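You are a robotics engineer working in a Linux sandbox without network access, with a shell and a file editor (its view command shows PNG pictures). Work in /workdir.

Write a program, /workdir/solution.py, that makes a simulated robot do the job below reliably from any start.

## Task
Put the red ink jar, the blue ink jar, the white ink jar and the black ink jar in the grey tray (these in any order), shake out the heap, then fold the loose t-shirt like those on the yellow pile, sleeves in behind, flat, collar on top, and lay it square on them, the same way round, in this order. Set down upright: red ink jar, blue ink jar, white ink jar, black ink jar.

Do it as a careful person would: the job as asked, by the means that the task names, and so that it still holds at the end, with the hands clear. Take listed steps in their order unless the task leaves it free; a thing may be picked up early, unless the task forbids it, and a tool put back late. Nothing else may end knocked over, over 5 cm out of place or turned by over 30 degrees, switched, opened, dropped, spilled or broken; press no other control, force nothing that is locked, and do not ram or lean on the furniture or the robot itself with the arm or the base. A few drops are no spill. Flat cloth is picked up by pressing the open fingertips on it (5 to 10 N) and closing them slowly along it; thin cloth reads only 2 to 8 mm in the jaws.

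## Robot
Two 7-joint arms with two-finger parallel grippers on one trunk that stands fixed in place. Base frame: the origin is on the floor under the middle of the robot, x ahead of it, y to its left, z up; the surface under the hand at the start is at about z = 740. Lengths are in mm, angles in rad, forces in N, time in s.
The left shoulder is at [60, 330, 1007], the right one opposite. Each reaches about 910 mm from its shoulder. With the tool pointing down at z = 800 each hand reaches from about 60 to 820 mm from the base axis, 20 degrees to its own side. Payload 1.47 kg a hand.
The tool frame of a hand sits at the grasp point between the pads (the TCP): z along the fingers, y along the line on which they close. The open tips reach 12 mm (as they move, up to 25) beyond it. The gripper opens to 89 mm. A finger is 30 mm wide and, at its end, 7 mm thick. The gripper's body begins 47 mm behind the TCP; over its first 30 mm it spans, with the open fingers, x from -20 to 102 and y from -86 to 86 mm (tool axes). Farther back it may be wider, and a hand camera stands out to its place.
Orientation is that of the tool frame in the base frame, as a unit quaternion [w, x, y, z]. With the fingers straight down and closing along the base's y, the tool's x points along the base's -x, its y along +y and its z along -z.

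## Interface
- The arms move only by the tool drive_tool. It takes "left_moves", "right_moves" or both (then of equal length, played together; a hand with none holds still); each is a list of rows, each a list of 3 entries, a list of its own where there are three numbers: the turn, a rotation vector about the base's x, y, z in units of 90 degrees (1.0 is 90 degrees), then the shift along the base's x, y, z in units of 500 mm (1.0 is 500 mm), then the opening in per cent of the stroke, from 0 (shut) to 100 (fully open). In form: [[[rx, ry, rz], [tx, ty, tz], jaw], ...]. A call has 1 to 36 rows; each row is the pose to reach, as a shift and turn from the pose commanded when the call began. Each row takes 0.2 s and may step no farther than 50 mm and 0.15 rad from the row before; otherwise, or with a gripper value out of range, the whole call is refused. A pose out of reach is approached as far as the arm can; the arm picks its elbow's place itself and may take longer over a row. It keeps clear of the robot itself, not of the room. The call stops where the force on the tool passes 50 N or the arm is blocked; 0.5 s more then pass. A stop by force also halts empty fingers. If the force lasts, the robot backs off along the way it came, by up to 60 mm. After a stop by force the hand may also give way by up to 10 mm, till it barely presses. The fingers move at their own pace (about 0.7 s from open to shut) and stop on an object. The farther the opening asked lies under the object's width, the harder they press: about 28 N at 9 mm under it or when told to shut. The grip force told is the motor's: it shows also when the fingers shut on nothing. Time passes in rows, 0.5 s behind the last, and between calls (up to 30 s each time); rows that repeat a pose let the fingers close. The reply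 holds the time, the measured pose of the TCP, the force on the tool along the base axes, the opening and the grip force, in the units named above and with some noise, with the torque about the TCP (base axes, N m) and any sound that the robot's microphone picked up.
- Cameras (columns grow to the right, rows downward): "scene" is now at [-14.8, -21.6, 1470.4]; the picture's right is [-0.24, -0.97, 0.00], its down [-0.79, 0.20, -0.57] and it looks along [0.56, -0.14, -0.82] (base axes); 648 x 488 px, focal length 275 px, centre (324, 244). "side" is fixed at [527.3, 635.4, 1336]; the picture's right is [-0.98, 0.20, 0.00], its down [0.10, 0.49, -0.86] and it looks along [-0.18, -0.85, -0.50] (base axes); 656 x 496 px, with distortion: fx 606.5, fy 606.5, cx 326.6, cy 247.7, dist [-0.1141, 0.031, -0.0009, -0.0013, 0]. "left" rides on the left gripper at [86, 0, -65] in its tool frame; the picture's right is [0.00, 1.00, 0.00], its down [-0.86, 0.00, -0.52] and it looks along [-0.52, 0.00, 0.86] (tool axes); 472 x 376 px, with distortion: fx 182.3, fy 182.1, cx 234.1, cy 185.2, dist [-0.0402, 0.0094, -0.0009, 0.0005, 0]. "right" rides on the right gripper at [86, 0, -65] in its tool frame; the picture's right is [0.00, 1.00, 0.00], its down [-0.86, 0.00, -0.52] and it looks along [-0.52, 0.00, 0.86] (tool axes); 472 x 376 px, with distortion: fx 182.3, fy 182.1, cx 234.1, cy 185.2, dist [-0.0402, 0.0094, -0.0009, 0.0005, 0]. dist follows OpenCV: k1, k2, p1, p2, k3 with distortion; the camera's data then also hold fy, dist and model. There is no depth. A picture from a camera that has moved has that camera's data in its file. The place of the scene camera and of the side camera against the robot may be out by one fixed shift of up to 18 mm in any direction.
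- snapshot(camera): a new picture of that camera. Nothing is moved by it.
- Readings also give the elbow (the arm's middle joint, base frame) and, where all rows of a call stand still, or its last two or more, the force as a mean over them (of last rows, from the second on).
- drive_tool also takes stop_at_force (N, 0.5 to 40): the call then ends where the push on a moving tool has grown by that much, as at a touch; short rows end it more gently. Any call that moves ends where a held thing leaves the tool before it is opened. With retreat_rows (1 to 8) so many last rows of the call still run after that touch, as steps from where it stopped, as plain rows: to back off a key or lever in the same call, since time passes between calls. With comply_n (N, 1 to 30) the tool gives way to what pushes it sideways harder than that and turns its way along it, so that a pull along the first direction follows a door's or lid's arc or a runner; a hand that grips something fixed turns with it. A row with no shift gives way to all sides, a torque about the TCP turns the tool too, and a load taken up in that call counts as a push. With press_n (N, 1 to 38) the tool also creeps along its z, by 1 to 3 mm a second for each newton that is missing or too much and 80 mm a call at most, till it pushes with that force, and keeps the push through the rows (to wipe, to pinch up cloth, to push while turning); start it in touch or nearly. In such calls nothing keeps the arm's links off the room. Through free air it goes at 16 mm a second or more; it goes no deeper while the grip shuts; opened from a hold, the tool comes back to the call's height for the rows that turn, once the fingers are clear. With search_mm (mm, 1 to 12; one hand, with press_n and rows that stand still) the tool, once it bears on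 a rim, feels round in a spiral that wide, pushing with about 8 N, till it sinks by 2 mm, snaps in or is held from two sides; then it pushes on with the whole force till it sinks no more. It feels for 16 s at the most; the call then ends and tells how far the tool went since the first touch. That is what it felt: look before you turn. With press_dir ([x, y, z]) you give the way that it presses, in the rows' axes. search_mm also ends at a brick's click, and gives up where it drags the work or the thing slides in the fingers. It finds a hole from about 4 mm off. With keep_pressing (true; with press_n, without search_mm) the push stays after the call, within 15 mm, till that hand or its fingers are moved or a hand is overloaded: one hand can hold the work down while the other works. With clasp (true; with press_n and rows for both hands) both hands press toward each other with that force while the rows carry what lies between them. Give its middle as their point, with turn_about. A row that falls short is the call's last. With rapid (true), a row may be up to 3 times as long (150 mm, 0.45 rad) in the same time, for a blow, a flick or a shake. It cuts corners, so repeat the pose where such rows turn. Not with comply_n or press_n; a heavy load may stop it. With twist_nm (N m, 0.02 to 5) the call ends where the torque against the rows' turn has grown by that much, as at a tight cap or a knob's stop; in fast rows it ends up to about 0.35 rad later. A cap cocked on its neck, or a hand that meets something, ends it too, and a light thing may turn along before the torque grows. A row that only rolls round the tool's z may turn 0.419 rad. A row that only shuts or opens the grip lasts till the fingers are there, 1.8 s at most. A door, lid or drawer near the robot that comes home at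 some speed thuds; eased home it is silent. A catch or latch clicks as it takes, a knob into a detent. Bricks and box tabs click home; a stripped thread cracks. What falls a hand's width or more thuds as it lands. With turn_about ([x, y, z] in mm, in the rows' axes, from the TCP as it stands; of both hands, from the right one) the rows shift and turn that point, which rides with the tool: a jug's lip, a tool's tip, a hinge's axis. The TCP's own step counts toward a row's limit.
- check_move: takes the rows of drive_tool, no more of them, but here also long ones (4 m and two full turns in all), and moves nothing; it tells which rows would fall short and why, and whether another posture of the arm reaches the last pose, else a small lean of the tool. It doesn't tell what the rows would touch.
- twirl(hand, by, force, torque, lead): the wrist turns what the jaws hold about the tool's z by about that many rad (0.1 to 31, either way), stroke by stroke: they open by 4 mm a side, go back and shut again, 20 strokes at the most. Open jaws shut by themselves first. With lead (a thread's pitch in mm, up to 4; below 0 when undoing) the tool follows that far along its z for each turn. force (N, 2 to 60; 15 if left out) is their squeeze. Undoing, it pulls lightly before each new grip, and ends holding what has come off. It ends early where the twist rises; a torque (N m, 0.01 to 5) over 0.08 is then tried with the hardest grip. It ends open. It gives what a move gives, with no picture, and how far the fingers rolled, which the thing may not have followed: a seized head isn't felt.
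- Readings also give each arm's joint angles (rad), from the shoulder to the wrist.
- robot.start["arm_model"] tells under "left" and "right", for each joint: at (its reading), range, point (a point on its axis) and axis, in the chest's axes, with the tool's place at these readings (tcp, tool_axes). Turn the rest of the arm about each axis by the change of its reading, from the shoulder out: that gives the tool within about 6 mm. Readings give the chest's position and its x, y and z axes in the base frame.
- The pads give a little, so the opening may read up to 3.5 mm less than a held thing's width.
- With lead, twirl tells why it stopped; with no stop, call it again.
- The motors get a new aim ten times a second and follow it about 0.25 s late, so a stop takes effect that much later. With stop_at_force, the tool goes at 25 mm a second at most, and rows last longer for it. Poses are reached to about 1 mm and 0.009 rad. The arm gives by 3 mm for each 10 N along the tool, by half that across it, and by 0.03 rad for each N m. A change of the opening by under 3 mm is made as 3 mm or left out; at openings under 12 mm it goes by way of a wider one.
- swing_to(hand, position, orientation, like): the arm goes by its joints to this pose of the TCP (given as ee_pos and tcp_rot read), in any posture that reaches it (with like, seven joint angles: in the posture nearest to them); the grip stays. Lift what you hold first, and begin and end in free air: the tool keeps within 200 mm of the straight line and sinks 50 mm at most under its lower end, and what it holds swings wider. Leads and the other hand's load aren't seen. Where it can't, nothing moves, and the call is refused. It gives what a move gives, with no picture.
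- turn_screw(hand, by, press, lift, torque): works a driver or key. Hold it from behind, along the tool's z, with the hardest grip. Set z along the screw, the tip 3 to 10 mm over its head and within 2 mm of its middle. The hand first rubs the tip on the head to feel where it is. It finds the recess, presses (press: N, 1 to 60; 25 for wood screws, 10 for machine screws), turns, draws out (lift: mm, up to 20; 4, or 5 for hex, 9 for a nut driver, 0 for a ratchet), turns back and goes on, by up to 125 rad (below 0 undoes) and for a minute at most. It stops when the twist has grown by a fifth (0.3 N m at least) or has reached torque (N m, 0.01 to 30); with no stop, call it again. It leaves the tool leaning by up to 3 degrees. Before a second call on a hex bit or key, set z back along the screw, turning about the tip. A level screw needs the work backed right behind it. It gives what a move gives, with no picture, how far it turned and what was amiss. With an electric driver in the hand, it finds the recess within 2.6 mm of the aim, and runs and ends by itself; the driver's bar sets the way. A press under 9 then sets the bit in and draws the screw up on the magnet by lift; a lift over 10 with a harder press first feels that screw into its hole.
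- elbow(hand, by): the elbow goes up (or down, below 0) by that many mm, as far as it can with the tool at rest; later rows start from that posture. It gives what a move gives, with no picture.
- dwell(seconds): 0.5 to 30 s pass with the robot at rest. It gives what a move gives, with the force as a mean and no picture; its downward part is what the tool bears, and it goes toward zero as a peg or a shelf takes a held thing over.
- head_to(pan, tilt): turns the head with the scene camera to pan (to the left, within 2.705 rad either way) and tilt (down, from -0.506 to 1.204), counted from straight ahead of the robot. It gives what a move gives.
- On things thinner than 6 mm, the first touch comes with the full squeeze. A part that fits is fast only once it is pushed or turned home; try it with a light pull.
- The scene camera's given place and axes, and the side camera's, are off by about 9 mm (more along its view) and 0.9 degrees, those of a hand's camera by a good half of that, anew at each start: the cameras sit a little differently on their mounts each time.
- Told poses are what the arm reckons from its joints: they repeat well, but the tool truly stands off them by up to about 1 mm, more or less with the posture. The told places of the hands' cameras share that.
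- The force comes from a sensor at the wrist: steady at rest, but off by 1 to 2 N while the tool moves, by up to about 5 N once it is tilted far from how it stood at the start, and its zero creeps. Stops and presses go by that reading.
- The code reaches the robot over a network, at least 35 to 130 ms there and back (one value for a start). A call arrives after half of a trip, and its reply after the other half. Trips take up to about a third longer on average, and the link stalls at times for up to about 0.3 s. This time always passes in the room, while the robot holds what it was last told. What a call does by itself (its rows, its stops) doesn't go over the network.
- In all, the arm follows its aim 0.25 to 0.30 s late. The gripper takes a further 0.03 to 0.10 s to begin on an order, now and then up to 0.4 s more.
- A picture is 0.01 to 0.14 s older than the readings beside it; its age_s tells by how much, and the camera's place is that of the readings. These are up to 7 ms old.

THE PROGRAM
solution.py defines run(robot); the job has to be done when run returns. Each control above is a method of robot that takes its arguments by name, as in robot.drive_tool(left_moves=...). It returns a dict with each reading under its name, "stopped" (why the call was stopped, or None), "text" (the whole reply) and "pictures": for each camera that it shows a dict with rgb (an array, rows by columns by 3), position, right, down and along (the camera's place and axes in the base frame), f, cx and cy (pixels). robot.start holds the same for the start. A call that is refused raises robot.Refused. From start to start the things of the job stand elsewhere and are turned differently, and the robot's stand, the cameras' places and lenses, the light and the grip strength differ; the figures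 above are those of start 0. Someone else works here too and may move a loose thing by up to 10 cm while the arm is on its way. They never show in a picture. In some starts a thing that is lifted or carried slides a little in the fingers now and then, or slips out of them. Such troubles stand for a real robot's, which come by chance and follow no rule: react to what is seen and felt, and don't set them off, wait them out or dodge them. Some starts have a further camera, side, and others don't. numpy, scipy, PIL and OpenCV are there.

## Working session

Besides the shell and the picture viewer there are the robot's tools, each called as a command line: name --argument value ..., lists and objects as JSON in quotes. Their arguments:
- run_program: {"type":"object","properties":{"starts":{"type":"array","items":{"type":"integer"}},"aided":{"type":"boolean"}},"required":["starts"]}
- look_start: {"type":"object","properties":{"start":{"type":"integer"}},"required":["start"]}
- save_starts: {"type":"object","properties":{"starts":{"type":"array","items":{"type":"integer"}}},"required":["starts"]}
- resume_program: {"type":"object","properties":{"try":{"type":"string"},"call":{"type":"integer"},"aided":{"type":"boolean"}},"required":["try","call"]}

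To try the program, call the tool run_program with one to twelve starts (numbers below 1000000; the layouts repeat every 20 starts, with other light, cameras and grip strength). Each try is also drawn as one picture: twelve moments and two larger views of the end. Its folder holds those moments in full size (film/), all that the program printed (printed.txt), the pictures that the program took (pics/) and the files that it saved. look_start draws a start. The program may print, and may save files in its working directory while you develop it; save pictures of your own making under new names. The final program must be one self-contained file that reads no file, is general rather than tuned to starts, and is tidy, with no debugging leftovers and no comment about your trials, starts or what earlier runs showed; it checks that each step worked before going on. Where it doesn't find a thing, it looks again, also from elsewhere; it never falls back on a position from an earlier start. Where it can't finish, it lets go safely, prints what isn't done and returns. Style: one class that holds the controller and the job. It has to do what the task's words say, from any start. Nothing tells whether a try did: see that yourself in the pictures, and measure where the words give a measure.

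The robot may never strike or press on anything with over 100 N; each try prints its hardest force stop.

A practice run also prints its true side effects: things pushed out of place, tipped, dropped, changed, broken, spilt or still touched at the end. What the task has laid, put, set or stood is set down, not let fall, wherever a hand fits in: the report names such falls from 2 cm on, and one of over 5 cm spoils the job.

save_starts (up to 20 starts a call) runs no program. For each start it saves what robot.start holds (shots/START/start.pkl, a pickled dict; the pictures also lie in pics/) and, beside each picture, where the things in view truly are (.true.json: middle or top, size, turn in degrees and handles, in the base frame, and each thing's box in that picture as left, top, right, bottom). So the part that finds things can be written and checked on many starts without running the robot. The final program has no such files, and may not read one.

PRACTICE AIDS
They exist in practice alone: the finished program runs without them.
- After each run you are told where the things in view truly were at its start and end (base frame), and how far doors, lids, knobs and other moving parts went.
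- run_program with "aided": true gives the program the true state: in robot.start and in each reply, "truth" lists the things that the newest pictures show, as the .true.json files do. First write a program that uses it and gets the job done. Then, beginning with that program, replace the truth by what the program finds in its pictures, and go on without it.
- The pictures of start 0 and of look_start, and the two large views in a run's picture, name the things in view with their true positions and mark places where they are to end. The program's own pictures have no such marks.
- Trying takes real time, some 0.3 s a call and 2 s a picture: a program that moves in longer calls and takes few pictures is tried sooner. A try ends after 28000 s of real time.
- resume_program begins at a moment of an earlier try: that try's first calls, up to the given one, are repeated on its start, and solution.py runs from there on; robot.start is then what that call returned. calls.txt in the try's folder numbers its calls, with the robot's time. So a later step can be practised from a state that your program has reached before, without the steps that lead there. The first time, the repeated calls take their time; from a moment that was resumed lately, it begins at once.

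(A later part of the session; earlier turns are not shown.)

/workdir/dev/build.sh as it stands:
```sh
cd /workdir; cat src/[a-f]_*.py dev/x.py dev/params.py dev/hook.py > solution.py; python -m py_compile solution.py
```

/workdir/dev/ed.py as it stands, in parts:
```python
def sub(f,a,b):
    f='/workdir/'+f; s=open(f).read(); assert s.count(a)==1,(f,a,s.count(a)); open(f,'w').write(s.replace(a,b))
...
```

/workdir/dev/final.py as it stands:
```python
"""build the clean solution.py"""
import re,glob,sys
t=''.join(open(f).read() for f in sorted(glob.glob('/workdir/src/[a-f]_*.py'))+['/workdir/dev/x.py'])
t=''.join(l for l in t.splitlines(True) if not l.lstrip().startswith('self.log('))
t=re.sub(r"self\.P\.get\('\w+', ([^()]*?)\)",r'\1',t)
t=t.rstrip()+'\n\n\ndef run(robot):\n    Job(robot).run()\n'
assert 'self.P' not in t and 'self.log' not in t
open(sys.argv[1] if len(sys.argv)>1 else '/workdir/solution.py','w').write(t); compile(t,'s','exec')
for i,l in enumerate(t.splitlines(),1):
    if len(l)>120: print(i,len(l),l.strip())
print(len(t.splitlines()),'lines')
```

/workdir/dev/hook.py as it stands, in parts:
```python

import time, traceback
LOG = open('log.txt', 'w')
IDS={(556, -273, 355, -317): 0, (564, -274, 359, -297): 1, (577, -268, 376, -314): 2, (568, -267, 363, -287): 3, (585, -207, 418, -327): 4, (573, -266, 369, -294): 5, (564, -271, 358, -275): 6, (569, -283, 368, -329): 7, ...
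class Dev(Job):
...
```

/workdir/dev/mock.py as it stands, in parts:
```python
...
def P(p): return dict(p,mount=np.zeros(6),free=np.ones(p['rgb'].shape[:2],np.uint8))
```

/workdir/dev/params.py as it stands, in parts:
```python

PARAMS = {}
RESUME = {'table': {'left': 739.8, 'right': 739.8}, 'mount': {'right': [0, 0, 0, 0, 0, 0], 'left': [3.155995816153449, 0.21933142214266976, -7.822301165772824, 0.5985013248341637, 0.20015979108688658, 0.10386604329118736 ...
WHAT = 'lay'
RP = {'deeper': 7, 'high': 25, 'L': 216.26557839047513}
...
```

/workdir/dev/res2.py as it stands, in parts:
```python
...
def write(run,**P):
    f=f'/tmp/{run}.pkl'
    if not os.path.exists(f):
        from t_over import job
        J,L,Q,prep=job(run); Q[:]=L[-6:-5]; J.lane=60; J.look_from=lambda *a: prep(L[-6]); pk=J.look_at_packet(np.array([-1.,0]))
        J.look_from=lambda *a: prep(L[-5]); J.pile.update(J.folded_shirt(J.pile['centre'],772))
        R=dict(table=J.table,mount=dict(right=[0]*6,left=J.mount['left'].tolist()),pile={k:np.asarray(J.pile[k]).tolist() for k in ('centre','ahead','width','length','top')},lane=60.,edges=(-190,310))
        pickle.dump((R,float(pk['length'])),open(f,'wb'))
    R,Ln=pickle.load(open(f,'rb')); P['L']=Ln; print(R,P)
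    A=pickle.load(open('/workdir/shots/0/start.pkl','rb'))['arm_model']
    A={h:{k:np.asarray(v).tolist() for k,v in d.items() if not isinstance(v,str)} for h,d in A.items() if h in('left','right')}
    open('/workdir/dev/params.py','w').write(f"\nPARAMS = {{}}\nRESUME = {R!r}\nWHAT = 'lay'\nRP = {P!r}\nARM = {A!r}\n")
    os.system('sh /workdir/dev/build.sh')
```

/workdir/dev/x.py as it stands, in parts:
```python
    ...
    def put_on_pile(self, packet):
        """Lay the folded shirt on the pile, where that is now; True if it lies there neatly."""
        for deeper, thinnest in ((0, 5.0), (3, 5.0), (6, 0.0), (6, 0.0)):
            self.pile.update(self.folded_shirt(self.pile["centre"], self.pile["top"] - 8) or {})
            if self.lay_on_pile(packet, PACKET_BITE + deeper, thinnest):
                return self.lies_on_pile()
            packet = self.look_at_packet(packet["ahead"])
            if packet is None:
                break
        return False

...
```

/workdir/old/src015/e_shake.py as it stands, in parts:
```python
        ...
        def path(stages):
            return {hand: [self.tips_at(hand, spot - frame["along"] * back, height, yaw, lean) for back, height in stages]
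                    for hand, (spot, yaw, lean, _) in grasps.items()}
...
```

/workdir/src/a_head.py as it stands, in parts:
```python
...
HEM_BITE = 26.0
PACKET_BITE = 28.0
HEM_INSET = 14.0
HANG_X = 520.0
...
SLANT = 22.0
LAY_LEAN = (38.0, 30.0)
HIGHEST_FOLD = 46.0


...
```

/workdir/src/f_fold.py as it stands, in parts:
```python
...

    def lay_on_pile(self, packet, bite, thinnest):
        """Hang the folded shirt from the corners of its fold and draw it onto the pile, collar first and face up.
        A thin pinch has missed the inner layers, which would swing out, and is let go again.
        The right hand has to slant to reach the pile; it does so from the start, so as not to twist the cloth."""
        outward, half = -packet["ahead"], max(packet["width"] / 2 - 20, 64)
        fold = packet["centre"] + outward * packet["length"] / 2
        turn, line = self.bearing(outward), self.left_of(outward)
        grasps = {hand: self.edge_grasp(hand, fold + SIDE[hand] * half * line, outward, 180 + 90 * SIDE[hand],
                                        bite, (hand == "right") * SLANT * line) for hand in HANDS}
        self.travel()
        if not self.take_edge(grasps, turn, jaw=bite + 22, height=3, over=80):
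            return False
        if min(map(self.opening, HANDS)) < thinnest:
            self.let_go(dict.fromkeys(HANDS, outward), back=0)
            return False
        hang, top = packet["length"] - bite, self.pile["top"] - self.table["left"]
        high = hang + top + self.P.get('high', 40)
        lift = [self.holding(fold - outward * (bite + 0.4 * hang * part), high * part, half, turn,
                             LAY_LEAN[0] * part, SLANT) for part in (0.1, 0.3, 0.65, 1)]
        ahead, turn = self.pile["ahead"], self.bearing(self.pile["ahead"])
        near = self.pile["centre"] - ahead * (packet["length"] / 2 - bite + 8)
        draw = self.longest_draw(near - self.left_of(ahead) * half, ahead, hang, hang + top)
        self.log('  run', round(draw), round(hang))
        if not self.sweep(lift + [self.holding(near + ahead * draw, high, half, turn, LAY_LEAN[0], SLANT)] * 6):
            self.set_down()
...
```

View /tmp/a.png

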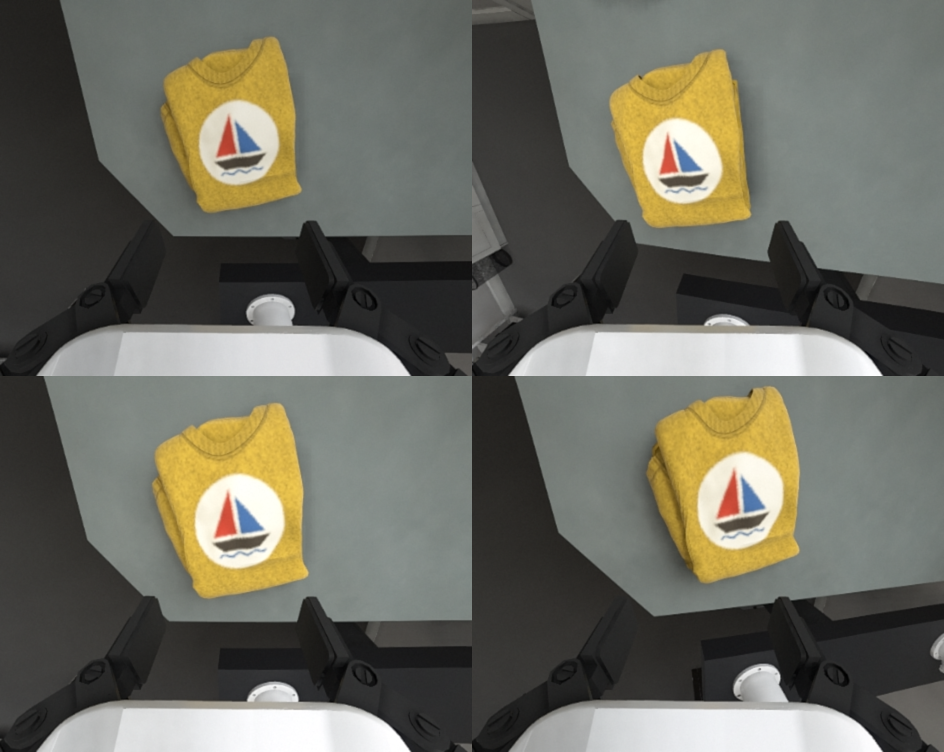

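```bash
cd /workdir; python - <<'EOF'
import sys; sys.path.insert(0,'dev')
from ed import sub, between
sub('src/f_fold.py',"self.P.get('high', 40)","25")
sub('src/a_head.py',"PACKET_BITE = 28.0\n","")
sub('src/a_head.py',"LAY_LEAN = (38.0, 30.0)\n","LAY_LEAN = (38.0, 30.0)\nLAY_PINCHES = ((28.0, 5.5), (35.0, 4.5), (40.0, 0.0), (40.0, 0.0))\n")
sub('dev/x.py','for deeper, thinnest in ((0, 5.0), (3, 5.0), (6, 0.0), (6, 0.0)):','for bite, thinnest in LAY_PINCHES:')
sub('dev/x.py','PACKET_BITE + deeper, thinnest','bite, thinnest')
sub('dev/hook.py',"import time, traceback\n","import time, traceback\nPACKET_BITE = 28.0\n")
open('dev/params.py','w').write('\nPARAMS = {}\n')
EOF
python dev/final.py; cat dev/t_mock.py | head -40; sed -n '/def put_jars_in_tray/,/def holds_cloth/p' solution.py | head -5; cat src/c_jars.py src/d_pile.py; diff old/final_024.py solution.py
```

```text
1313 lines
import sys; sys.path.insert(0,'/workdir/dev')
from mock import *
for d,c,a in (('A',(505,425),3),('B',(519,421),29),('B',(497,436),-11)):
    J=solution.Dev(Mock(0)); J.P={'dry':d}; J.lane=60; J.lane_edges=(-190,310); J.tray_side=np.array([[380,-190],[650,-190],[500,-350.]]); J.travel()
    J.pile=dict(centre=np.array(c,float),ahead=J.heading(a),top=780,length=206,width=177)
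    J.dry_run(); print(d,J.state['time_s'])
    def put_jars_in_tray(self):
        """Stand each jar in a corner of the tray, the nearest jar first and the farthest corners first."""
        around, placed, calibrated = np.array([490.0, -250.0]), {}, False
        tries = dict.fromkeys(JAR_COLOURS, 0)
        for _ in range(14):
    # ---------------------------------------------------------------------- jars

    def find_lids(self, picture, centre, half):
        """The places of the jars' lids in a picture, by colour: discs that stand out on nearly all sides."""
        rgb, valid, xy = self.top_view(picture, self.table["right"] + LID_HEIGHT - 1, centre, half)
        masks = self.colour_masks(rgb)
        logs = np.log(rgb + 0.12)
        contrasts = {"red": logs[..., 0] - logs[..., 1], "blue": logs[..., 2] - logs[..., 0],
                     "white": logs.min(-1), "black": -logs.max(-1)}
        cells = np.stack(np.meshgrid(*[np.arange(-22, 23) * PIXEL] * 2))
        depth = JAR_RADIUS - np.hypot(*cells)
        sectors = []
        for sector in range(8):
            edge = ((self.bearing(cells) - 45 * sector) % 360 < 45) * depth * np.exp(-depth ** 2 / 24)
            sectors.append(np.where(edge > 0, edge / edge[edge > 0].sum(), -edge / edge[edge < 0].sum()))
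        core = self.disc(JAR_RADIUS - 5).astype(np.float32)
        lids = {}
        for colour in JAR_COLOURS:
            sides = np.sort([cv2.filter2D(contrasts[colour], -1, kernel) for kernel in sectors], 0)
            filled = cv2.filter2D((masks[colour] & valid).astype(np.float32), -1, core / core.sum(),
                                  borderType=cv2.BORDER_CONSTANT) > 0.85
            score = sides[1:5].mean(0) * filled
            if score.max() > 0.33:
                peak = score > 0.9 * score.max()
                peak &= np.linalg.norm(xy - xy.reshape(-1, 2)[score.argmax()], axis=-1) < 8
                lids[colour] = xy[peak].mean(0)
        return lids

    def lid_marks(self, picture, centre):
        lids = self.find_lids(picture, centre, 150)
        return [lids["red"], lids["blue"]] if "red" in lids and "blue" in lids else None

    def find_tray(self, picture, centre, half):
        """The middle and the turn of the tray: a square rim that is darker than what lies round it."""
        rgb, valid, xy = self.top_view(picture, self.table["right"] + TRAY_RIM, centre, half)
        light = np.clip(rgb.max(-1), 0.5, 0.85)
        cells = np.stack(np.meshgrid(*[np.arange(-76, 77) * PIXEL] * 2), -1)
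        seen = cv2.erode(valid.astype(np.uint8), self.disc(TRAY_HALF + 10), borderValue=0) > 0

        def match(angle):
            sides = []
            for quarter in range(4):
                outward = self.heading(angle + 90 * quarter)
                depth = cells @ outward - TRAY_HALF
                kernel = (np.abs(cells @ self.left_of(outward)) < TRAY_HALF - 12) * depth * np.exp(-depth ** 2 / 18)
                sides.append(cv2.filter2D(light, -1, (2 * kernel / np.abs(kernel).sum()).astype(np.float32)))
            score = (np.min(sides, 0) + np.mean(sides, 0)) * (seen & (np.min(sides, 0) > 0.04)) / 2
            best = np.unravel_index(score.argmax(), score.shape)
            return score[best], angle, best

        rough = max(map(match, range(-45, 45, 6)))[1]
        score, angle, best = max(map(match, (rough - 2, rough, rough + 2)))
        if score < 0.09:
            return None
        corners = [xy[best] + 2 ** 0.5 * self.heading(angle + 45 + 90 * quarter) * TRAY_HALF for quarter in range(4)]
        return {"centre": xy[best], "angle": angle, "corners": np.array(corners)}

    @staticmethod
    def in_tray(tray, xy):
        return cv2.pointPolygonTest(np.float32(tray["corners"]), xy.tolist(), False) > 0

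    def survey_jars(self, around, wanted):
        """Look down on the tray and the jars, from further places while the tray or a wanted jar is not seen.
        A black lid does not stand out from the tray's floor, so it counts only outside the tray."""
        lids, tray = {}, None
        for offset in ((0, 0), (-80, 50), (80, 30), (-20, 170), (150, 200), (0, 400)):
            spot = around + offset
            picture = self.look_from("right", self.viewpoint("right", spot + [45, 0], 360, lean=(14, 0)))
            lids = {**self.find_lids(picture, spot, 260), **lids}
            tray = tray or self.find_tray(picture, spot, 260)
            if tray and "black" in lids and self.in_tray(tray, lids["black"]):
                del lids["black"]
            if tray and all(colour in lids for colour in wanted):
                break
        return lids, tray

    def grasp_yaw(self, neighbours):
        """The yaw at which the open fingers keep farthest from neighbours, given as offsets from the jar."""
        def room(yaw):
            across, closing = self.heading(yaw), self.heading(yaw + 90)
            gaps = [np.hypot(max(abs(offset @ across) - 15, 0), max(abs(offset @ closing) - 48, 0)) - JAR_RADIUS
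                    for offset in neighbours]
            return min(gaps + [22]) - 0.01 * abs(yaw - 180)
        return max(range(120, 251, 5), key=room)

    def holds_jar(self):
        return abs(self.opening("right") - 2 * JAR_RADIUS) < 5

    def take_jar(self, colour, xy, yaw):
        """Look at a jar from right above it and grip it by its lid; returns its place, or None."""
        hand = "right"
        for height in (135, 230):
            picture = self.look_from(hand, self.viewpoint(hand, xy, LID_HEIGHT + height, yaw))
            seen = self.find_lids(picture, xy, 70).get(colour)
            if seen is not None:
                break
        if seen is None or np.linalg.norm(seen - xy) > 20:
            return None
        over, near, down = (self.tips_at(hand, seen, height, yaw, jaw=68)
                            for height in (LID_HEIGHT + 35, LID_HEIGHT + 10, TRAY_RIM + 4))
        if self.move({hand: [over, near]}) and self.move({hand: [down]}, 5, stop_at_force=5):
            self.move({hand: [self.shifted(hand, jaw=0)]})
            if self.holds_jar():
                return seen
            self.move({hand: [self.shifted(hand, jaw=68)]})
        return None

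    def lower_jar(self, lowest):
        """Lower the jar till it touches, but the hand not below a z; returns the hand's z."""
        self.move({"right": [self.shifted("right", dz=lowest - self.aim["right"][2])]}, 3, stop_at_force=3)
        return self.aim["right"][2]

    def carry_jar(self, xy, slot, others):
        """Carry the jar low to a slot of the tray and set it down by touch; take it back if it is held up
        or touches too high.  True if it got there."""
        hand, way, level = "right", slot - xy, self.aim["right"][2]
        in_the_way = any(np.linalg.norm(xy + way * np.clip((place - xy) @ way / (way @ way), 0, 1) - place) < 50
                         for place in others)
        up = self.shifted(hand, dz=LID_HEIGHT + 2 if in_the_way else TRAY_RIM - 1)
        carried = self.move({hand: [up, up + [*way, 0, 0, 0, 0, 0]]}, 35) and self.lower_jar(level - 14) < level + 15
        self.log('  JAR', carried, round(self.aim[hand][2] - level, 1), round(up[2] - level))
        if not carried and self.holds_jar():
            self.move({hand: [self.shifted(hand, dz=up[2] - self.aim[hand][2]), up]}, 35)
            self.lower_jar(level - 14)
        carried = carried and self.holds_jar()
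        self.move({hand: [self.shifted(hand, jaw=58)]})
        return carried

    def jar_stands_at(self, xy):
        """Whether the fingers feel the lid of an upright jar in the tray at a place."""
        top = self.touch("right", xy, LID_HEIGHT - 10)
        return top is not None and abs(top - self.table["right"] - LID_HEIGHT - 4) < 4

    def put_jars_in_tray(self):
        """Stand each jar in a corner of the tray, the nearest jar first and the farthest corners first."""
        around, placed, calibrated = np.array([490.0, -250.0]), {}, False
        tries = dict.fromkeys(JAR_COLOURS, 0)
        for _ in range(14):
            lids, tray = self.survey_jars(around, [colour for colour in JAR_COLOURS if colour not in placed])
            if tray is None:
                return False
            around = (tray["centre"] + np.mean([tray["centre"], *lids.values()], 0)) / 2
            if not calibrated and not placed and "red" in lids and "blue" in lids:
                centre = (lids["red"] + lids["blue"]) / 2
                calibrated = self.calibrate("right", centre, self.table["right"] + LID_HEIGHT - 1,
                                            lambda picture: self.lid_marks(picture, centre))
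                self.tray_side = np.array([xy + [0, 2 * JAR_RADIUS] for xy in lids.values()])
                continue
            places = {**{colour: tray["centre"] + offset for colour, offset in placed.items()}, **lids}
            slots = tray["centre"] + (tray["corners"] - tray["centre"]) * SLOT_OFFSET / TRAY_HALF
            placed = {colour: xy - tray["centre"] for colour, xy in places.items()
                      if np.linalg.norm(slots - xy, axis=1).min() < 14}
            waiting = [colour for colour in places if colour not in placed]
            if not waiting:
                self.tray_side = np.vstack([self.tray_side, tray["corners"]])
                return len(placed) == len(JAR_COLOURS)
            colour = min(waiting, key=lambda name: (tries[name] // 2, np.linalg.norm(places[name] - tray["centre"])))
            tries[colour] += 1
            xy = places.pop(colour)
            free = [slot for slot in slots if all(np.linalg.norm(slot - place) > 50 for place in places.values())]
            if not free:
                return False
            onward = self.unit(tray["centre"] - np.mean([lids[name] for name in waiting], 0) + 1e-3)
            last_row = max(slot @ onward for slot in free) - SLOT_OFFSET
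            slot = min((slot for slot in free if slot @ onward > last_row), key=lambda slot: np.linalg.norm(slot - xy))
            yaw = self.grasp_yaw([place - end for place in places.values() for end in (xy, slot)])
            xy = self.take_jar(colour, xy, yaw)
            if xy is not None and self.carry_jar(xy, slot, places.values()) and self.jar_stands_at(slot):
                placed[colour] = slot - tray["centre"]
        return False

    # ---------------------------------------------------------------------- pile

    @staticmethod
    def shows_print(piece):
        return min(len(piece["red"]), len(piece["blue"])) * PIXEL ** 2 > 30

    def find_pile(self):
        """The rough place of the pile: the piece of cloth that shows the most of a print."""
        for spot in ((520, 330), (520, 120), (680, 400), (420, 500)):
            picture = self.look_from("left", self.viewpoint("left", np.add(spot, [60, 0]), 420, lean=(10, 0)))
            pieces = [piece for piece in self.cloth_pieces(picture, self.table["left"] + 35, spot, 400)
                      if self.shows_print(piece) and not piece["cut"]]
            if pieces:
                return max(pieces, key=lambda piece: len(piece["print"]))["centre"]
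        return None

    def find_sails(self, picture, centre, z):
        pieces = [piece for piece in self.cloth_pieces(picture, z, centre, 170) if self.shows_print(piece)]
        return [pieces[0][colour].mean(0) for colour in ("red", "blue")] if pieces else None

    def rectangle(self, piece, ahead):
        """The rectangle of a folded shirt whose collar lies roughly toward `ahead`."""
        outline, centre = piece["outline"], piece["centre"]
        stations, right, left = self.profile(outline, centre, ahead, self.left_of(ahead), -75, 65)
        across, near, _ = self.profile(outline, centre, self.left_of(ahead), ahead, -60, 60)
        slope = np.mean([self.fit_line(stations, right)[0], self.fit_line(stations, left)[0],
                         -self.fit_line(across, near)[0]])
        ahead = self.unit(ahead + slope * self.left_of(ahead))
        aside = self.left_of(ahead)
        _, right, left = np.median(self.profile(outline, centre, ahead, aside, -75, 65), 1)
        _, near, far = self.profile(outline, centre, aside, ahead, -70, 70)
        near, far = np.median(near), np.percentile(far, 85)
        return {"centre": centre + aside * (left + right) / 2 + ahead * (near + far) / 2, "ahead": ahead,
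                "width": left - right, "length": far - near}

    def folded_shirt(self, centre, z):
        """Look straight down on a folded shirt that shows its print, and measure it."""
        for offset in ((25, 0), (-20, 40), (70, -40)):
            picture = self.look_from("left", self.viewpoint("left", centre + offset, 330, lean=(12, 0)))
            pieces = [piece for piece in self.cloth_pieces(picture, z, centre, 250)
                      if self.shows_print(piece) and not piece["cut"]]
            if pieces:
                piece = min(pieces, key=lambda piece: np.linalg.norm(piece["centre"] - centre))
                ahead = self.heading(self.bearing(piece["red"].mean(0) - piece["blue"].mean(0)) - 90)
                return dict(piece, **self.rectangle(piece, self.rectangle(piece, ahead)["ahead"]))
        return None

    def measure_pile(self):
        """Feel the pile's height, correct the left camera on its print, and measure it."""
        for _ in range(3):
            centre = self.find_pile()
            if centre is None:
                return False
            top = self.touch("left", centre, 45)
            if top and self.calibrate("left", centre, top, lambda picture: self.find_sails(picture, centre, top)):
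                self.pile = self.folded_shirt(centre, top - 8)
            if self.pile:
                self.pile["top"] = top
                return True
        return False

    def find_lane(self):
        """The free strip of table between the tray and the pile, as the y of its edges and of its middle line."""
        self.lane_edges = (self.tray_side[self.tray_side[:, 0] < 520, 1].max(), self.pile_footprint(0)[:, 1].min())
        self.lane = max(np.mean(self.lane_edges), 48)

    def room(self, points):
        """How far points lie from the tray and from where the jars stood."""
        hull = cv2.convexHull(np.float32(self.tray_side))
        return np.array([-cv2.pointPolygonTest(hull, xy.tolist(), True) for xy in points])

    def pile_footprint(self, margin):
        ahead = self.pile["ahead"] * (self.pile["length"] / 2 + margin)
        aside = self.left_of(self.pile["ahead"]) * (self.pile["width"] / 2 + margin)
        return self.pile["centre"] + np.array([ahead + aside, ahead - aside, -ahead - aside, aside - ahead])

41d40
< PACKET_BITE = 28.0
48a48
> LAY_PINCHES = ((28.0, 5.5), (35.0, 4.5), (40.0, 0.0), (40.0, 0.0))
1177c1177
<     def lay_on_pile(self, packet):
---
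>     def lay_on_pile(self, packet, bite, thinnest):
1178a1179
>         A thin pinch has missed the inner layers, which would swing out, and is let go again.
1184c1185
<                                         PACKET_BITE, (hand == "right") * SLANT * line) for hand in HANDS}
---
>                                         bite, (hand == "right") * SLANT * line) for hand in HANDS}
1186c1187
<         if not self.take_edge(grasps, turn, jaw=PACKET_BITE + 22, height=3, over=80):
---
>         if not self.take_edge(grasps, turn, jaw=bite + 22, height=3, over=80):
1188c1189,1192
<         hang, top = packet["length"] - PACKET_BITE, self.pile["top"] - self.table["left"]
---
>         if min(map(self.opening, HANDS)) < thinnest:
>             self.let_go(dict.fromkeys(HANDS, outward), back=0)
>             return False
>         hang, top = packet["length"] - bite, self.pile["top"] - self.table["left"]
1190c1194
<         lift = [self.holding(fold - outward * (PACKET_BITE + 0.4 * hang * part), high * part, half, turn,
---
>         lift = [self.holding(fold - outward * (bite + 0.4 * hang * part), high * part, half, turn,
1193c1197
<         near = self.pile["centre"] - ahead * (packet["length"] / 2 - PACKET_BITE + 8)
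---
>         near = self.pile["centre"] - ahead * (packet["length"] / 2 - bite + 8)
1204c1208,1221
<     def height_on_pile(self):
---
>     def pile_views(self):
>         """Pictures from above the pile's right edge, its middle and its left edge."""
>         height, aside = self.pile["top"] - self.table["left"] + 260, 85 * self.left_of(self.pile["ahead"])
>         return [self.look_from("left", self.viewpoint("left", self.pile["centre"] + [25, 0] + side * aside, height,
>                                                       lean=(12, -10 * side))) for side in (-1, 0, 1)]
> 
>     def overhang(self, pictures):
>         """How far cloth sticks out or hangs down beyond the sides of the pile."""
>         centre, aside = self.pile["centre"], self.left_of(self.pile["ahead"])
>         right, _, left = ((self.cloth_pieces(picture, self.pile["top"], centre, 200)[0]["outline"] - centre) @ aside
>                           for picture in pictures)
>         return max(-right.min(), left.max()) - self.pile["width"] / 2
> 
>     def height_on_pile(self, pictures):
1206c1223
<         at which three pictures from different sides agree best."""
---
>         at which pictures from different sides agree best."""
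1208,1210d1224
<         height = base - self.table["left"] + 260
<         poses = [self.viewpoint("left", centre + (25, 80 * side), height, lean=(12, -10 * side)) for side in (-1, 0, 1)]
<         pictures = [self.look_from("left", pose) for pose in poses]
1225,1226c1239,1243
<         return (abs(aside) < 20 and top["ahead"] @ self.pile["ahead"] > np.cos(np.radians(10))
<                 and np.linalg.norm(top["centre"] - self.pile["centre"]) < 15 and self.height_on_pile() < HIGHEST_FOLD)
---
>         if (abs(aside) > 20 or top["ahead"] @ self.pile["ahead"] < np.cos(np.radians(10))
>                 or np.linalg.norm(top["centre"] - self.pile["centre"]) > 15):
>             return False
>         pictures = self.pile_views()
>         return self.overhang(pictures) < 20 and self.height_on_pile(pictures) < HIGHEST_FOLD
1239c1256
<         for _ in range(3):
---
>         for bite, thinnest in LAY_PINCHES:
1241c1258
<             if self.lay_on_pile(packet):
---
>             if self.lay_on_pile(packet, bite, thinnest):
```

```bash
cd /workdir; sh dev/build.sh; timeout 250 python dev/t_mock.py 2>&1 | tail -5; python dev/final.py; cp solution.py old/final_028.py; cp -r src old/src028; cp dev/x.py old/src028/; md5sum solution.py; python -m pyflakes solution.py 2>&1 | head; grep -nE "open\(|import |print\(" solution.py
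```

```text
   far left [751. 136. 895.] 643
   far left [751. 136. 895.] 643
   far left [751. 136. 895.] 643
   far left [751. 136. 895.] 643
B 133.60000000000005
1313 lines
3158acaab09bfd7927eae0fd996cbec8  solution.py
python3.13: No module named pyflakes
8:import cv2
9:import numpy as np
10:from scipy.optimize import least_squares
11:from scipy.spatial.transform import Rotation
619:    def shows_print(piece):
627:                      if self.shows_print(piece) and not piece["cut"]]
633:        pieces = [piece for piece in self.cloth_pieces(picture, z, centre, 170) if self.shows_print(piece)]
656:                      if self.shows_print(piece) and not piece["cut"]]
679:        self.lane_edges = (self.tray_side[self.tray_side[:, 0] < 520, 1].max(), self.pile_footprint(0)[:, 1].min())
687:    def pile_footprint(self, margin):
769:            pieces = self.cloth_pieces(picture, self.table["left"] + z, spot, 420, self.pile_footprint(12))
845:        if len(stations) < 35 or self.shows_print(shirt) or not in_lane:
901:        return self.shows_print(shirt) and np.sign((shirt["red"].mean(0) - shirt["blue"].mean(0)) @ left)
1133:        if shirt is None or self.shows_print(shirt):
1296:            print(f"Stopped by {error!r}")
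1300:                print("Not done: " + "; ".join(STEPS[self.done:]))
```

run_program --starts '[140,146,132,133,134,135,136,137,138,139,144,141]'

```text
start 140: the program ran to its end; ended at 365 s after 235 calls; force stops 0; side effects: none; picture: runs/028_start140/film.png
truly, at the start (base frame, mm): red ink jar middle [425.0, -236.0, 774.0], turned -179.0 degrees; jar tray top [556.0, -274.0, 753.0], turned -89.0 degrees; blue ink jar middle [426.0, -316.0, 774.0], turned -139.0 degrees; white ink jar middle [353.0, -237.0, 774.0], turned -99.0 degrees; black ink jar middle [354.0, -317.0, 774.0], turned -59.0 degrees; yellow t-shirt middle [539.0, 93.0, 772.0], its own corners (two of the hem, then the upper outer ends) [[460.0, 89.0, 741.0], [532.0, 97.0, 741.0], [588.0, -5.0, 741.0], [484.0, 170.0, 741.0]], the middle of its top edge [623.0, 71.0, 745.0], 21% lying open; jar board middle [476.0, -275.0, 744.0], turned -89.0 degrees; grey tray middle [556.0, -274.0, 761.0], turned -89.0 degrees
truly, at the end (base frame, mm): red ink jar middle [590.0, -237.0, 778.0], turned -179.0 degrees; jar tray top [556.0, -274.0, 753.0], turned -89.0 degrees; blue ink jar middle [590.0, -306.0, 778.0], turned -139.0 degrees; white ink jar middle [519.0, -239.0, 778.0], turned -99.0 degrees; black ink jar middle [522.0, -310.0, 778.0], turned -60.0 degrees; yellow t-shirt middle [502.0, 421.0, 797.0], its own corners (two of the hem, then the upper outer ends) [[561.0, 486.0, 794.0], [595.0, 399.0, 790.0], [524.0, 389.0, 800.0], [511.0, 468.0, 798.0]], the middle of its top edge [608.0, 435.0, 786.0], 26% lying open; folded yellow t-shirt middle [509.0, 425.0, 771.0], turned -74.0 degrees; jar board middle [476.0, -275.0, 744.0], turned -89.0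 degrees; grey tray middle [556.0, -274.0, 761.0], turned -89.0 degrees; folded yellow t-shirt middle [518.0, 437.0, 750.0], turned -77.0 degrees

start 146: the program ran to its end; ended at 394 s after 249 calls; force stops 0; side effects: none; picture: runs/028_start146/film.png
truly, at the start (base frame, mm): red ink jar middle [443.0, -209.0, 774.0], turned 170.0 degrees; jar tray top [564.0, -271.0, 753.0], turned -100.0 degrees; blue ink jar middle [429.0, -288.0, 774.0], turned -150.0 degrees; white ink jar middle [372.0, -196.0, 774.0], turned -110.0 degrees; black ink jar middle [358.0, -275.0, 774.0], turned -70.0 degrees; yellow t-shirt middle [533.0, 75.0, 772.0], its own corners (two of the hem, then the upper outer ends) [[612.0, 80.0, 741.0], [540.0, 71.0, 741.0], [484.0, 173.0, 741.0], [588.0, -2.0, 741.0]], the middle of its top edge [449.0, 97.0, 745.0], 20% lying open; jar board middle [485.0, -257.0, 744.0], turned -100.0 degrees; grey tray middle [564.0, -271.0, 761.0], turned -100.0 degrees
truly, at the end (base frame, mm): red ink jar middle [605.0, -242.0, 778.0], turned 170.0 degrees; jar tray top [564.0, -271.0, 753.0], turned -100.0 degrees; blue ink jar middle [592.0, -312.0, 778.0], turned -150.0 degrees; white ink jar middle [536.0, -233.0, 778.0], turned -110.0 degrees; black ink jar middle [523.0, -299.0, 778.0], turned -70.0 degrees; yellow t-shirt middle [484.0, 418.0, 796.0], its own corners (two of the hem, then the upper outer ends) [[572.0, 476.0, 786.0], [541.0, 355.0, 786.0], [486.0, 365.0, 805.0], [507.0, 440.0, 799.0]], the middle of its top edge [602.0, 388.0, 770.0], 29% lying open; folded yellow t-shirt middle [485.0, 420.0, 771.0], turned -99.0 degrees; jar board middle [485.0, -257.0, 744.0], turned -100.0 degrees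; grey tray middle [564.0, -271.0, 761.0], turned -100.0 degrees; folded yellow t-shirt middle [495.0, 417.0, 750.0], turned -102.0 degrees

start 132: the program ran to its end; ended at 367 s after 235 calls; force stops 0; side effects: none; picture: runs/028_start132/film.png
truly, at the start (base frame, mm): red ink jar middle [443.0, -224.0, 774.0], turned -174.0 degrees; jar tray top [577.0, -251.0, 753.0], turned -84.0 degrees; blue ink jar middle [452.0, -304.0, 774.0], turned -134.0 degrees; white ink jar middle [372.0, -231.0, 774.0], turned -94.0 degrees; black ink jar middle [380.0, -311.0, 774.0], turned -54.0 degrees; yellow t-shirt middle [539.0, 93.0, 772.0], its own corners (two of the hem, then the upper outer ends) [[460.0, 89.0, 741.0], [532.0, 97.0, 741.0], [588.0, -5.0, 741.0], [484.0, 170.0, 741.0]], the middle of its top edge [623.0, 71.0, 745.0], 21% lying open; jar board middle [497.0, -259.0, 744.0], turned -84.0 degrees; grey tray middle [577.0, -251.0, 761.0], turned -84.0 degrees
truly, at the end (base frame, mm): red ink jar middle [607.0, -212.0, 778.0], turned -174.0 degrees; jar tray top [577.0, -251.0, 753.0], turned -84.0 degrees; blue ink jar middle [615.0, -281.0, 778.0], turned -135.0 degrees; white ink jar middle [539.0, -218.0, 778.0], turned -94.0 degrees; black ink jar middle [544.0, -288.0, 778.0], turned -54.0 degrees; yellow t-shirt middle [504.0, 436.0, 796.0], its own corners (two of the hem, then the upper outer ends) [[579.0, 514.0, 789.0], [576.0, 386.0, 784.0], [554.0, 345.0, 798.0], [530.0, 463.0, 788.0]], the middle of its top edge [623.0, 436.0, 772.0], 29% lying open; folded yellow t-shirt middle [504.0, 437.0, 771.0], turned -88.0 degrees; jar board middle [497.0, -259.0, 744.0], turned -84.0 degrees; grey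 tray middle [577.0, -251.0, 761.0], turned -84.0 degrees; folded yellow t-shirt middle [514.0, 441.0, 750.0], turned -91.0 degrees

start 133: the program ran to its end; ended at 395 s after 249 calls; force stops 0; side effects: none; picture: runs/028_start133/film.png
truly, at the start (base frame, mm): red ink jar middle [435.0, -222.0, 774.0], turned 178.0 degrees; jar tray top [563.0, -268.0, 753.0], turned -92.0 degrees; blue ink jar middle [431.0, -302.0, 774.0], turned -142.0 degrees; white ink jar middle [363.0, -219.0, 774.0], turned -102.0 degrees; black ink jar middle [359.0, -299.0, 774.0], turned -62.0 degrees; yellow t-shirt middle [533.0, 75.0, 772.0], its own corners (two of the hem, then the upper outer ends) [[612.0, 79.0, 741.0], [540.0, 71.0, 741.0], [484.0, 173.0, 741.0], [588.0, -2.0, 741.0]], the middle of its top edge [449.0, 97.0, 745.0], 20% lying open; jar board middle [483.0, -264.0, 744.0], turned -92.0 degrees; grey tray middle [563.0, -268.0, 761.0], turned -92.0 degrees
truly, at the end (base frame, mm): red ink jar middle [600.0, -238.0, 778.0], turned 177.0 degrees; jar tray top [563.0, -268.0, 753.0], turned -92.0 degrees; blue ink jar middle [596.0, -309.0, 778.0], turned -142.0 degrees; white ink jar middle [530.0, -233.0, 778.0], turned -102.0 degrees; black ink jar middle [527.0, -305.0, 778.0], turned -63.0 degrees; yellow t-shirt middle [492.0, 406.0, 796.0], its own corners (two of the hem, then the upper outer ends) [[579.0, 468.0, 784.0], [550.0, 350.0, 789.0], [484.0, 353.0, 793.0], [527.0, 409.0, 801.0]], the middle of its top edge [611.0, 381.0, 775.0], 29% lying open; folded yellow t-shirt middle [495.0, 407.0, 771.0], turned -99.0 degrees; jar board middle [483.0, -264.0, 744.0], turned -92.0 degrees; folded yellow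 t-shirt middle [505.0, 404.0, 750.0], turned -102.0 degrees; grey tray middle [563.0, -268.0, 761.0], turned -92.0 degrees

start 134: the program ran to its end; ended at 408 s after 249 calls; force stops 0; side effects: none; picture: runs/028_start134/film.png
truly, at the start (base frame, mm): red ink jar middle [446.0, -252.0, 774.0], turned -178.0 degrees; jar tray top [578.0, -287.0, 753.0], turned -88.0 degrees; blue ink jar middle [449.0, -332.0, 774.0], turned -138.0 degrees; white ink jar middle [374.0, -254.0, 774.0], turned -98.0 degrees; black ink jar middle [377.0, -334.0, 774.0], turned -58.0 degrees; yellow t-shirt middle [533.0, 75.0, 772.0], its own corners (two of the hem, then the upper outer ends) [[612.0, 80.0, 741.0], [540.0, 71.0, 741.0], [484.0, 173.0, 741.0], [588.0, -2.0, 741.0]], the middle of its top edge [449.0, 97.0, 745.0], 20% lying open; jar board middle [498.0, -290.0, 744.0], turned -88.0 degrees; grey tray middle [578.0, -287.0, 761.0], turned -88.0 degrees
truly, at the end (base frame, mm): red ink jar middle [613.0, -248.0, 778.0], turned -178.0 degrees; jar tray top [578.0, -287.0, 753.0], turned -88.0 degrees; blue ink jar middle [616.0, -321.0, 778.0], turned -140.0 degrees; white ink jar middle [544.0, -256.0, 778.0], turned -98.0 degrees; black ink jar middle [544.0, -322.0, 778.0], turned -57.0 degrees; yellow t-shirt middle [491.0, 410.0, 797.0], its own corners (two of the hem, then the upper outer ends) [[547.0, 487.0, 786.0], [571.0, 364.0, 788.0], [504.0, 360.0, 797.0], [515.0, 449.0, 797.0]], the middle of its top edge [613.0, 422.0, 778.0], 29% lying open; folded yellow t-shirt middle [495.0, 410.0, 771.0], turned -80.0 degrees; jar board middle [498.0, -290.0, 744.0], turned -88.0 degrees; folded yellow t-shirt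 middle [506.0, 422.0, 750.0], turned -83.0 degrees; grey tray middle [578.0, -287.0, 761.0], turned -88.0 degrees

start 135: the program ran to its end; ended at 379 s after 235 calls; force stops 0; side effects: none; picture: runs/028_start135/film.png
truly, at the start (base frame, mm): red ink jar middle [438.0, -229.0, 774.0], turned -175.0 degrees; jar tray top [571.0, -257.0, 753.0], turned -85.0 degrees; blue ink jar middle [445.0, -309.0, 774.0], turned -135.0 degrees; white ink jar middle [366.0, -236.0, 774.0], turned -95.0 degrees; black ink jar middle [374.0, -316.0, 774.0], turned -55.0 degrees; yellow t-shirt middle [539.0, 93.0, 772.0], its own corners (two of the hem, then the upper outer ends) [[460.0, 89.0, 741.0], [532.0, 97.0, 741.0], [588.0, -5.0, 741.0], [484.0, 170.0, 741.0]], the middle of its top edge [623.0, 71.0, 745.0], 21% lying open; jar board middle [491.0, -264.0, 744.0], turned -85.0 degrees; grey tray middle [571.0, -257.0, 761.0], turned -85.0 degrees; folded yellow t-shirt middle [507.0, 400.0, 771.0], turned -89.0 degrees; folded yellow t-shirt middle [517.0, 404.0, 750.0], turned -92.0 degrees
truly, at the end (base frame, mm): red ink jar middle [603.0, -216.0, 778.0], turned -176.0 degrees; jar tray top [571.0, -257.0, 753.0], turned -85.0 degrees; blue ink jar middle [608.0, -287.0, 778.0], turned -135.0 degrees; white ink jar middle [532.0, -223.0, 778.0], turned -95.0 degrees; black ink jar middle [541.0, -293.0, 778.0], turned -55.0 degrees; yellow t-shirt middle [498.0, 404.0, 797.0], its own corners (two of the hem, then the upper outer ends) [[573.0, 441.0, 787.0], [569.0, 353.0, 789.0], [506.0, 370.0, 800.0], [518.0, 444.0, 804.0]], the middle of its top edge [611.0, 398.0, 789.0], 26% lying open; folded yellow t-shirt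 middle [504.0, 398.0, 771.0], turned -90.0 degrees; jar board middle [491.0, -264.0, 744.0], turned -85.0 degrees; folded yellow t-shirt middle [514.0, 401.0, 750.0], turned -92.0 degrees; grey tray middle [571.0, -257.0, 761.0], turned -85.0 degrees

start 136: the program ran to its end; ended at 365 s after 235 calls; force stops 0; side effects: none; picture: runs/028_start136/film.png
truly, at the start (base frame, mm): red ink jar middle [450.0, -195.0, 774.0], turned -177.0 degrees; jar tray top [582.0, -228.0, 753.0], turned -87.0 degrees; blue ink jar middle [454.0, -275.0, 774.0], turned -137.0 degrees; white ink jar middle [378.0, -199.0, 774.0], turned -97.0 degrees; black ink jar middle [382.0, -279.0, 774.0], turned -57.0 degrees; yellow t-shirt middle [539.0, 93.0, 772.0], its own corners (two of the hem, then the upper outer ends) [[460.0, 89.0, 741.0], [532.0, 97.0, 741.0], [588.0, -5.0, 741.0], [484.0, 170.0, 741.0]], the middle of its top edge [623.0, 71.0, 745.0], 21% lying open; jar board middle [502.0, -232.0, 744.0], turned -87.0 degrees; grey tray middle [582.0, -228.0, 761.0], turned -87.0 degrees
truly, at the end (base frame, mm): red ink jar middle [614.0, -191.0, 778.0], turned -177.0 degrees; jar tray top [582.0, -228.0, 753.0], turned -87.0 degrees; blue ink jar middle [619.0, -261.0, 778.0], turned -137.0 degrees; white ink jar middle [546.0, -196.0, 778.0], turned -97.0 degrees; black ink jar middle [547.0, -263.0, 778.0], turned -59.0 degrees; yellow t-shirt middle [497.0, 413.0, 796.0], its own corners (two of the hem, then the upper outer ends) [[577.0, 471.0, 785.0], [566.0, 336.0, 810.0], [521.0, 351.0, 805.0], [505.0, 451.0, 791.0]], the middle of its top edge [616.0, 431.0, 774.0], 28% lying open; folded yellow t-shirt middle [498.0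, 410.0, 771.0], turned -82.0 degrees; jar board middle [502.0, -232.0, 744.0], turned -87.0 degrees; folded yellow t-shirt middle [510.0, 421.0, 750.0], turned -84.0 degrees; grey tray middle [582.0, -228.0, 761.0], turned -87.0 degrees

start 137: the program ran to its end; ended at 387 s after 259 calls; force stops 0; side effects: none; picture: runs/028_start137/film.png
truly, at the start (base frame, mm): red ink jar middle [447.0, -234.0, 774.0], turned -180.0 degrees; jar tray top [577.0, -273.0, 753.0], turned -90.0 degrees; blue ink jar middle [448.0, -314.0, 774.0], turned -140.0 degrees; white ink jar middle [375.0, -235.0, 774.0], turned -100.0 degrees; black ink jar middle [376.0, -315.0, 774.0], turned -60.0 degrees; yellow t-shirt middle [539.0, 93.0, 772.0], its own corners (two of the hem, then the upper outer ends) [[460.0, 89.0, 741.0], [532.0, 97.0, 741.0], [588.0, -5.0, 741.0], [484.0, 170.0, 741.0]], the middle of its top edge [623.0, 71.0, 745.0], 21% lying open; jar board middle [497.0, -274.0, 744.0], turned -90.0 degrees; grey tray middle [577.0, -273.0, 761.0], turned -90.0 degrees
truly, at the end (base frame, mm): red ink jar middle [737.0, -293.0, 773.0], turned -179.0 degrees; jar tray top [686.0, -297.0, 751.0], turned -125.0 degrees; blue ink jar middle [692.0, -351.0, 776.0], turned -175.0 degrees; white ink jar middle [639.0, -309.0, 780.0], turned -100.0 degrees; black ink jar middle [678.0, -250.0, 777.0], turned -58.0 degrees; yellow t-shirt middle [504.0, 436.0, 796.0], its own corners (two of the hem, then the upper outer ends) [[585.0, 515.0, 788.0], [565.0, 388.0, 789.0], [517.0, 375.0, 801.0], [542.0, 463.0, 787.0]], the middle of its top edge [622.0, 432.0, 772.0], 29% lying open; folded yellow t-shirt middle [502.0, 433.0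, 771.0], turned -91.0 degrees; jar board middle [497.0, -274.0, 744.0], turned -90.0 degrees; folded yellow t-shirt middle [512.0, 435.0, 750.0], turned -93.0 degrees; grey tray middle [686.0, -297.0, 760.0], turned -125.0 degrees

start 138: the program ran to its end; ended at 374 s after 235 calls; force stops 0; side effects: none; picture: runs/028_start138/film.png
truly, at the start (base frame, mm): red ink jar middle [429.0, -246.0, 774.0], turned 179.0 degrees; jar tray top [558.0, -289.0, 753.0], turned -91.0 degrees; blue ink jar middle [427.0, -326.0, 774.0], turned -141.0 degrees; white ink jar middle [357.0, -244.0, 774.0], turned -101.0 degrees; black ink jar middle [355.0, -324.0, 774.0], turned -61.0 degrees; yellow t-shirt middle [539.0, 93.0, 772.0], its own corners (two of the hem, then the upper outer ends) [[460.0, 89.0, 741.0], [532.0, 97.0, 741.0], [588.0, -5.0, 741.0], [484.0, 170.0, 741.0]], the middle of its top edge [623.0, 71.0, 745.0], 21% lying open; jar board middle [478.0, -287.0, 744.0], turned -91.0 degrees; grey tray middle [558.0, -289.0, 761.0], turned -91.0 degrees
truly, at the end (base frame, mm): red ink jar middle [594.0, -255.0, 778.0], turned 178.0 degrees; jar tray top [558.0, -289.0, 753.0], turned -91.0 degrees; blue ink jar middle [593.0, -322.0, 778.0], turned -141.0 degrees; white ink jar middle [525.0, -255.0, 778.0], turned -101.0 degrees; black ink jar middle [523.0, -322.0, 778.0], turned -61.0 degrees; yellow t-shirt middle [507.0, 405.0, 795.0], its own corners (two of the hem, then the upper outer ends) [[608.0, 476.0, 787.0], [554.0, 332.0, 789.0], [533.0, 332.0, 798.0], [545.0, 429.0, 798.0]], the middle of its top edge [617.0, 374.0, 767.0], 29% lying open; folded yellow t-shirt middle [500.0, 404.0, 771.0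], turned -102.0 degrees; jar board middle [478.0, -287.0, 744.0], turned -91.0 degrees; folded yellow t-shirt middle [510.0, 403.0, 750.0], turned -105.0 degrees; grey tray middle [558.0, -289.0, 761.0], turned -91.0 degrees

start 139: the program ran to its end; ended at 380 s after 249 calls; force stops 0; side effects: none; picture: runs/028_start139/film.png
truly, at the start (base frame, mm): red ink jar middle [449.0, -207.0, 774.0], turned -174.0 degrees; jar tray top [582.0, -233.0, 753.0], turned -84.0 degrees; blue ink jar middle [457.0, -286.0, 774.0], turned -134.0 degrees; white ink jar middle [377.0, -214.0, 774.0], turned -94.0 degrees; black ink jar middle [386.0, -294.0, 774.0], turned -54.0 degrees; yellow t-shirt middle [533.0, 75.0, 772.0], its own corners (two of the hem, then the upper outer ends) [[612.0, 80.0, 741.0], [540.0, 71.0, 741.0], [484.0, 173.0, 741.0], [588.0, -2.0, 741.0]], the middle of its top edge [449.0, 97.0, 745.0], 20% lying open; jar board middle [503.0, -241.0, 744.0], turned -84.0 degrees; grey tray middle [582.0, -233.0, 761.0], turned -84.0 degrees; folded yellow t-shirt middle [494.0, 410.0, 771.0], turned -95.0 degrees; folded yellow t-shirt middle [504.0, 408.0, 750.0], turned -98.0 degrees
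truly, at the end (base frame, mm): red ink jar middle [614.0, -191.0, 778.0], turned -174.0 degrees; jar tray top [582.0, -233.0, 753.0], turned -84.0 degrees; blue ink jar middle [622.0, -263.0, 778.0], turned -136.0 degrees; white ink jar middle [544.0, -202.0, 778.0], turned -94.0 degrees; black ink jar middle [552.0, -269.0, 778.0], turned -54.0 degrees; yellow t-shirt middle [493.0, 409.0, 795.0], its own corners (two of the hem, then the upper outer ends) [[575.0, 461.0, 790.0], [562.0, 358.0, 794.0], [512.0, 348.0, 800.0], [503.0, 435.0, 795.0]], the middle of its top edge [612.0, 393.0, 775.0], 29% lying open; folded yellow t-shirt middle [494.0, 410.0, 771.0], turned -95.0 degrees; jar board middle [503.0, -241.0, 744.0], turned -84.0 degrees; folded yellow t-shirt middle [504.0, 408.0, 750.0], turned -98.0 degrees; grey tray middle [582.0, -233.0, 761.0], turned -84.0 degrees

start 144: the program ran to its end; ended at 400 s after 249 calls; force stops 0; side effects: none; picture: runs/028_start144/film.png
truly, at the start (base frame, mm): red ink jar middle [450.0, -224.0, 774.0], turned -156.0 degrees; jar tray top [585.0, -207.0, 753.0], turned -66.0 degrees; blue ink jar middle [483.0, -297.0, 774.0], turned -116.0 degrees; white ink jar middle [385.0, -254.0, 774.0], turned -76.0 degrees; black ink jar middle [418.0, -327.0, 774.0], turned -36.0 degrees; yellow t-shirt middle [533.0, 75.0, 772.0], its own corners (two of the hem, then the upper outer ends) [[612.0, 80.0, 741.0], [540.0, 71.0, 741.0], [484.0, 173.0, 741.0], [588.0, -2.0, 741.0]], the middle of its top edge [449.0, 97.0, 745.0], 20% lying open; jar board middle [512.0, -240.0, 744.0], turned -66.0 degrees; grey tray middle [585.0, -207.0, 761.0], turned -66.0 degrees
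truly, at the end (base frame, mm): red ink jar middle [600.0, -159.0, 778.0], turned -155.0 degrees; jar tray top [585.0, -207.0, 753.0], turned -66.0 degrees; blue ink jar middle [630.0, -222.0, 778.0], turned -118.0 degrees; white ink jar middle [537.0, -190.0, 778.0], turned -76.0 degrees; black ink jar middle [566.0, -253.0, 778.0], turned -36.0 degrees; yellow t-shirt middle [492.0, 432.0, 796.0], its own corners (two of the hem, then the upper outer ends) [[578.0, 472.0, 787.0], [546.0, 366.0, 796.0], [499.0, 387.0, 795.0], [540.0, 463.0, 793.0]], the middle of its top edge [607.0, 396.0, 771.0], 28% lying open; folded yellow t-shirt middle [493.0, 435.0, 771.0], turned -100.0 degrees; jar board middle [512.0, -240.0, 744.0], turned -66.0 degrees; folded yellow t-shirt middle [503.0, 433.0, 750.0], turned -103.0 degrees; grey tray middle [585.0, -207.0, 761.0], turned -66.0 degrees

start 141: the program ran to its end; ended at 395 s after 246 calls; force stops 0; side effects: none; picture: runs/028_start141/film.png
truly, at the start (base frame, mm): red ink jar middle [438.0, -223.0, 774.0], turned 175.0 degrees; jar tray top [564.0, -274.0, 753.0], turned -95.0 degrees; blue ink jar middle [431.0, -303.0, 774.0], turned -145.0 degrees; white ink jar middle [366.0, -217.0, 774.0], turned -105.0 degrees; black ink jar middle [359.0, -297.0, 774.0], turned -65.0 degrees; yellow t-shirt middle [539.0, 93.0, 772.0], its own corners (two of the hem, then the upper outer ends) [[460.0, 89.0, 741.0], [532.0, 97.0, 741.0], [588.0, -5.0, 741.0], [484.0, 170.0, 741.0]], the middle of its top edge [623.0, 71.0, 745.0], 21% lying open; jar board middle [484.0, -267.0, 744.0], turned -95.0 degrees; grey tray middle [564.0, -274.0, 761.0], turned -95.0 degrees
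truly, at the end (base frame, mm): red ink jar middle [602.0, -242.0, 778.0], turned 175.0 degrees; jar tray top [564.0, -274.0, 753.0], turned -95.0 degrees; blue ink jar middle [596.0, -310.0, 778.0], turned -145.0 degrees; white ink jar middle [533.0, -237.0, 778.0], turned -105.0 degrees; black ink jar middle [525.0, -306.0, 778.0], turned -63.0 degrees; yellow t-shirt middle [505.0, 413.0, 799.0], its own corners (two of the hem, then the upper outer ends) [[509.0, 516.0, 795.0], [577.0, 407.0, 784.0], [567.0, 385.0, 802.0], [497.0, 460.0, 788.0]], the middle of its top edge [606.0, 456.0, 784.0], 26% lying open; folded yellow t-shirt middle [517.0, 420.0, 771.0], turned -59.0 degrees; jar board middle [484.0, -267.0, 744.0], turned -95.0 degrees; grey tray middle [564.0, -274.0, 761.0], turned -95.0 degrees; folded yellow t-shirt middle [523.0, 425.0, 750.0], turned -62.0 degrees
```

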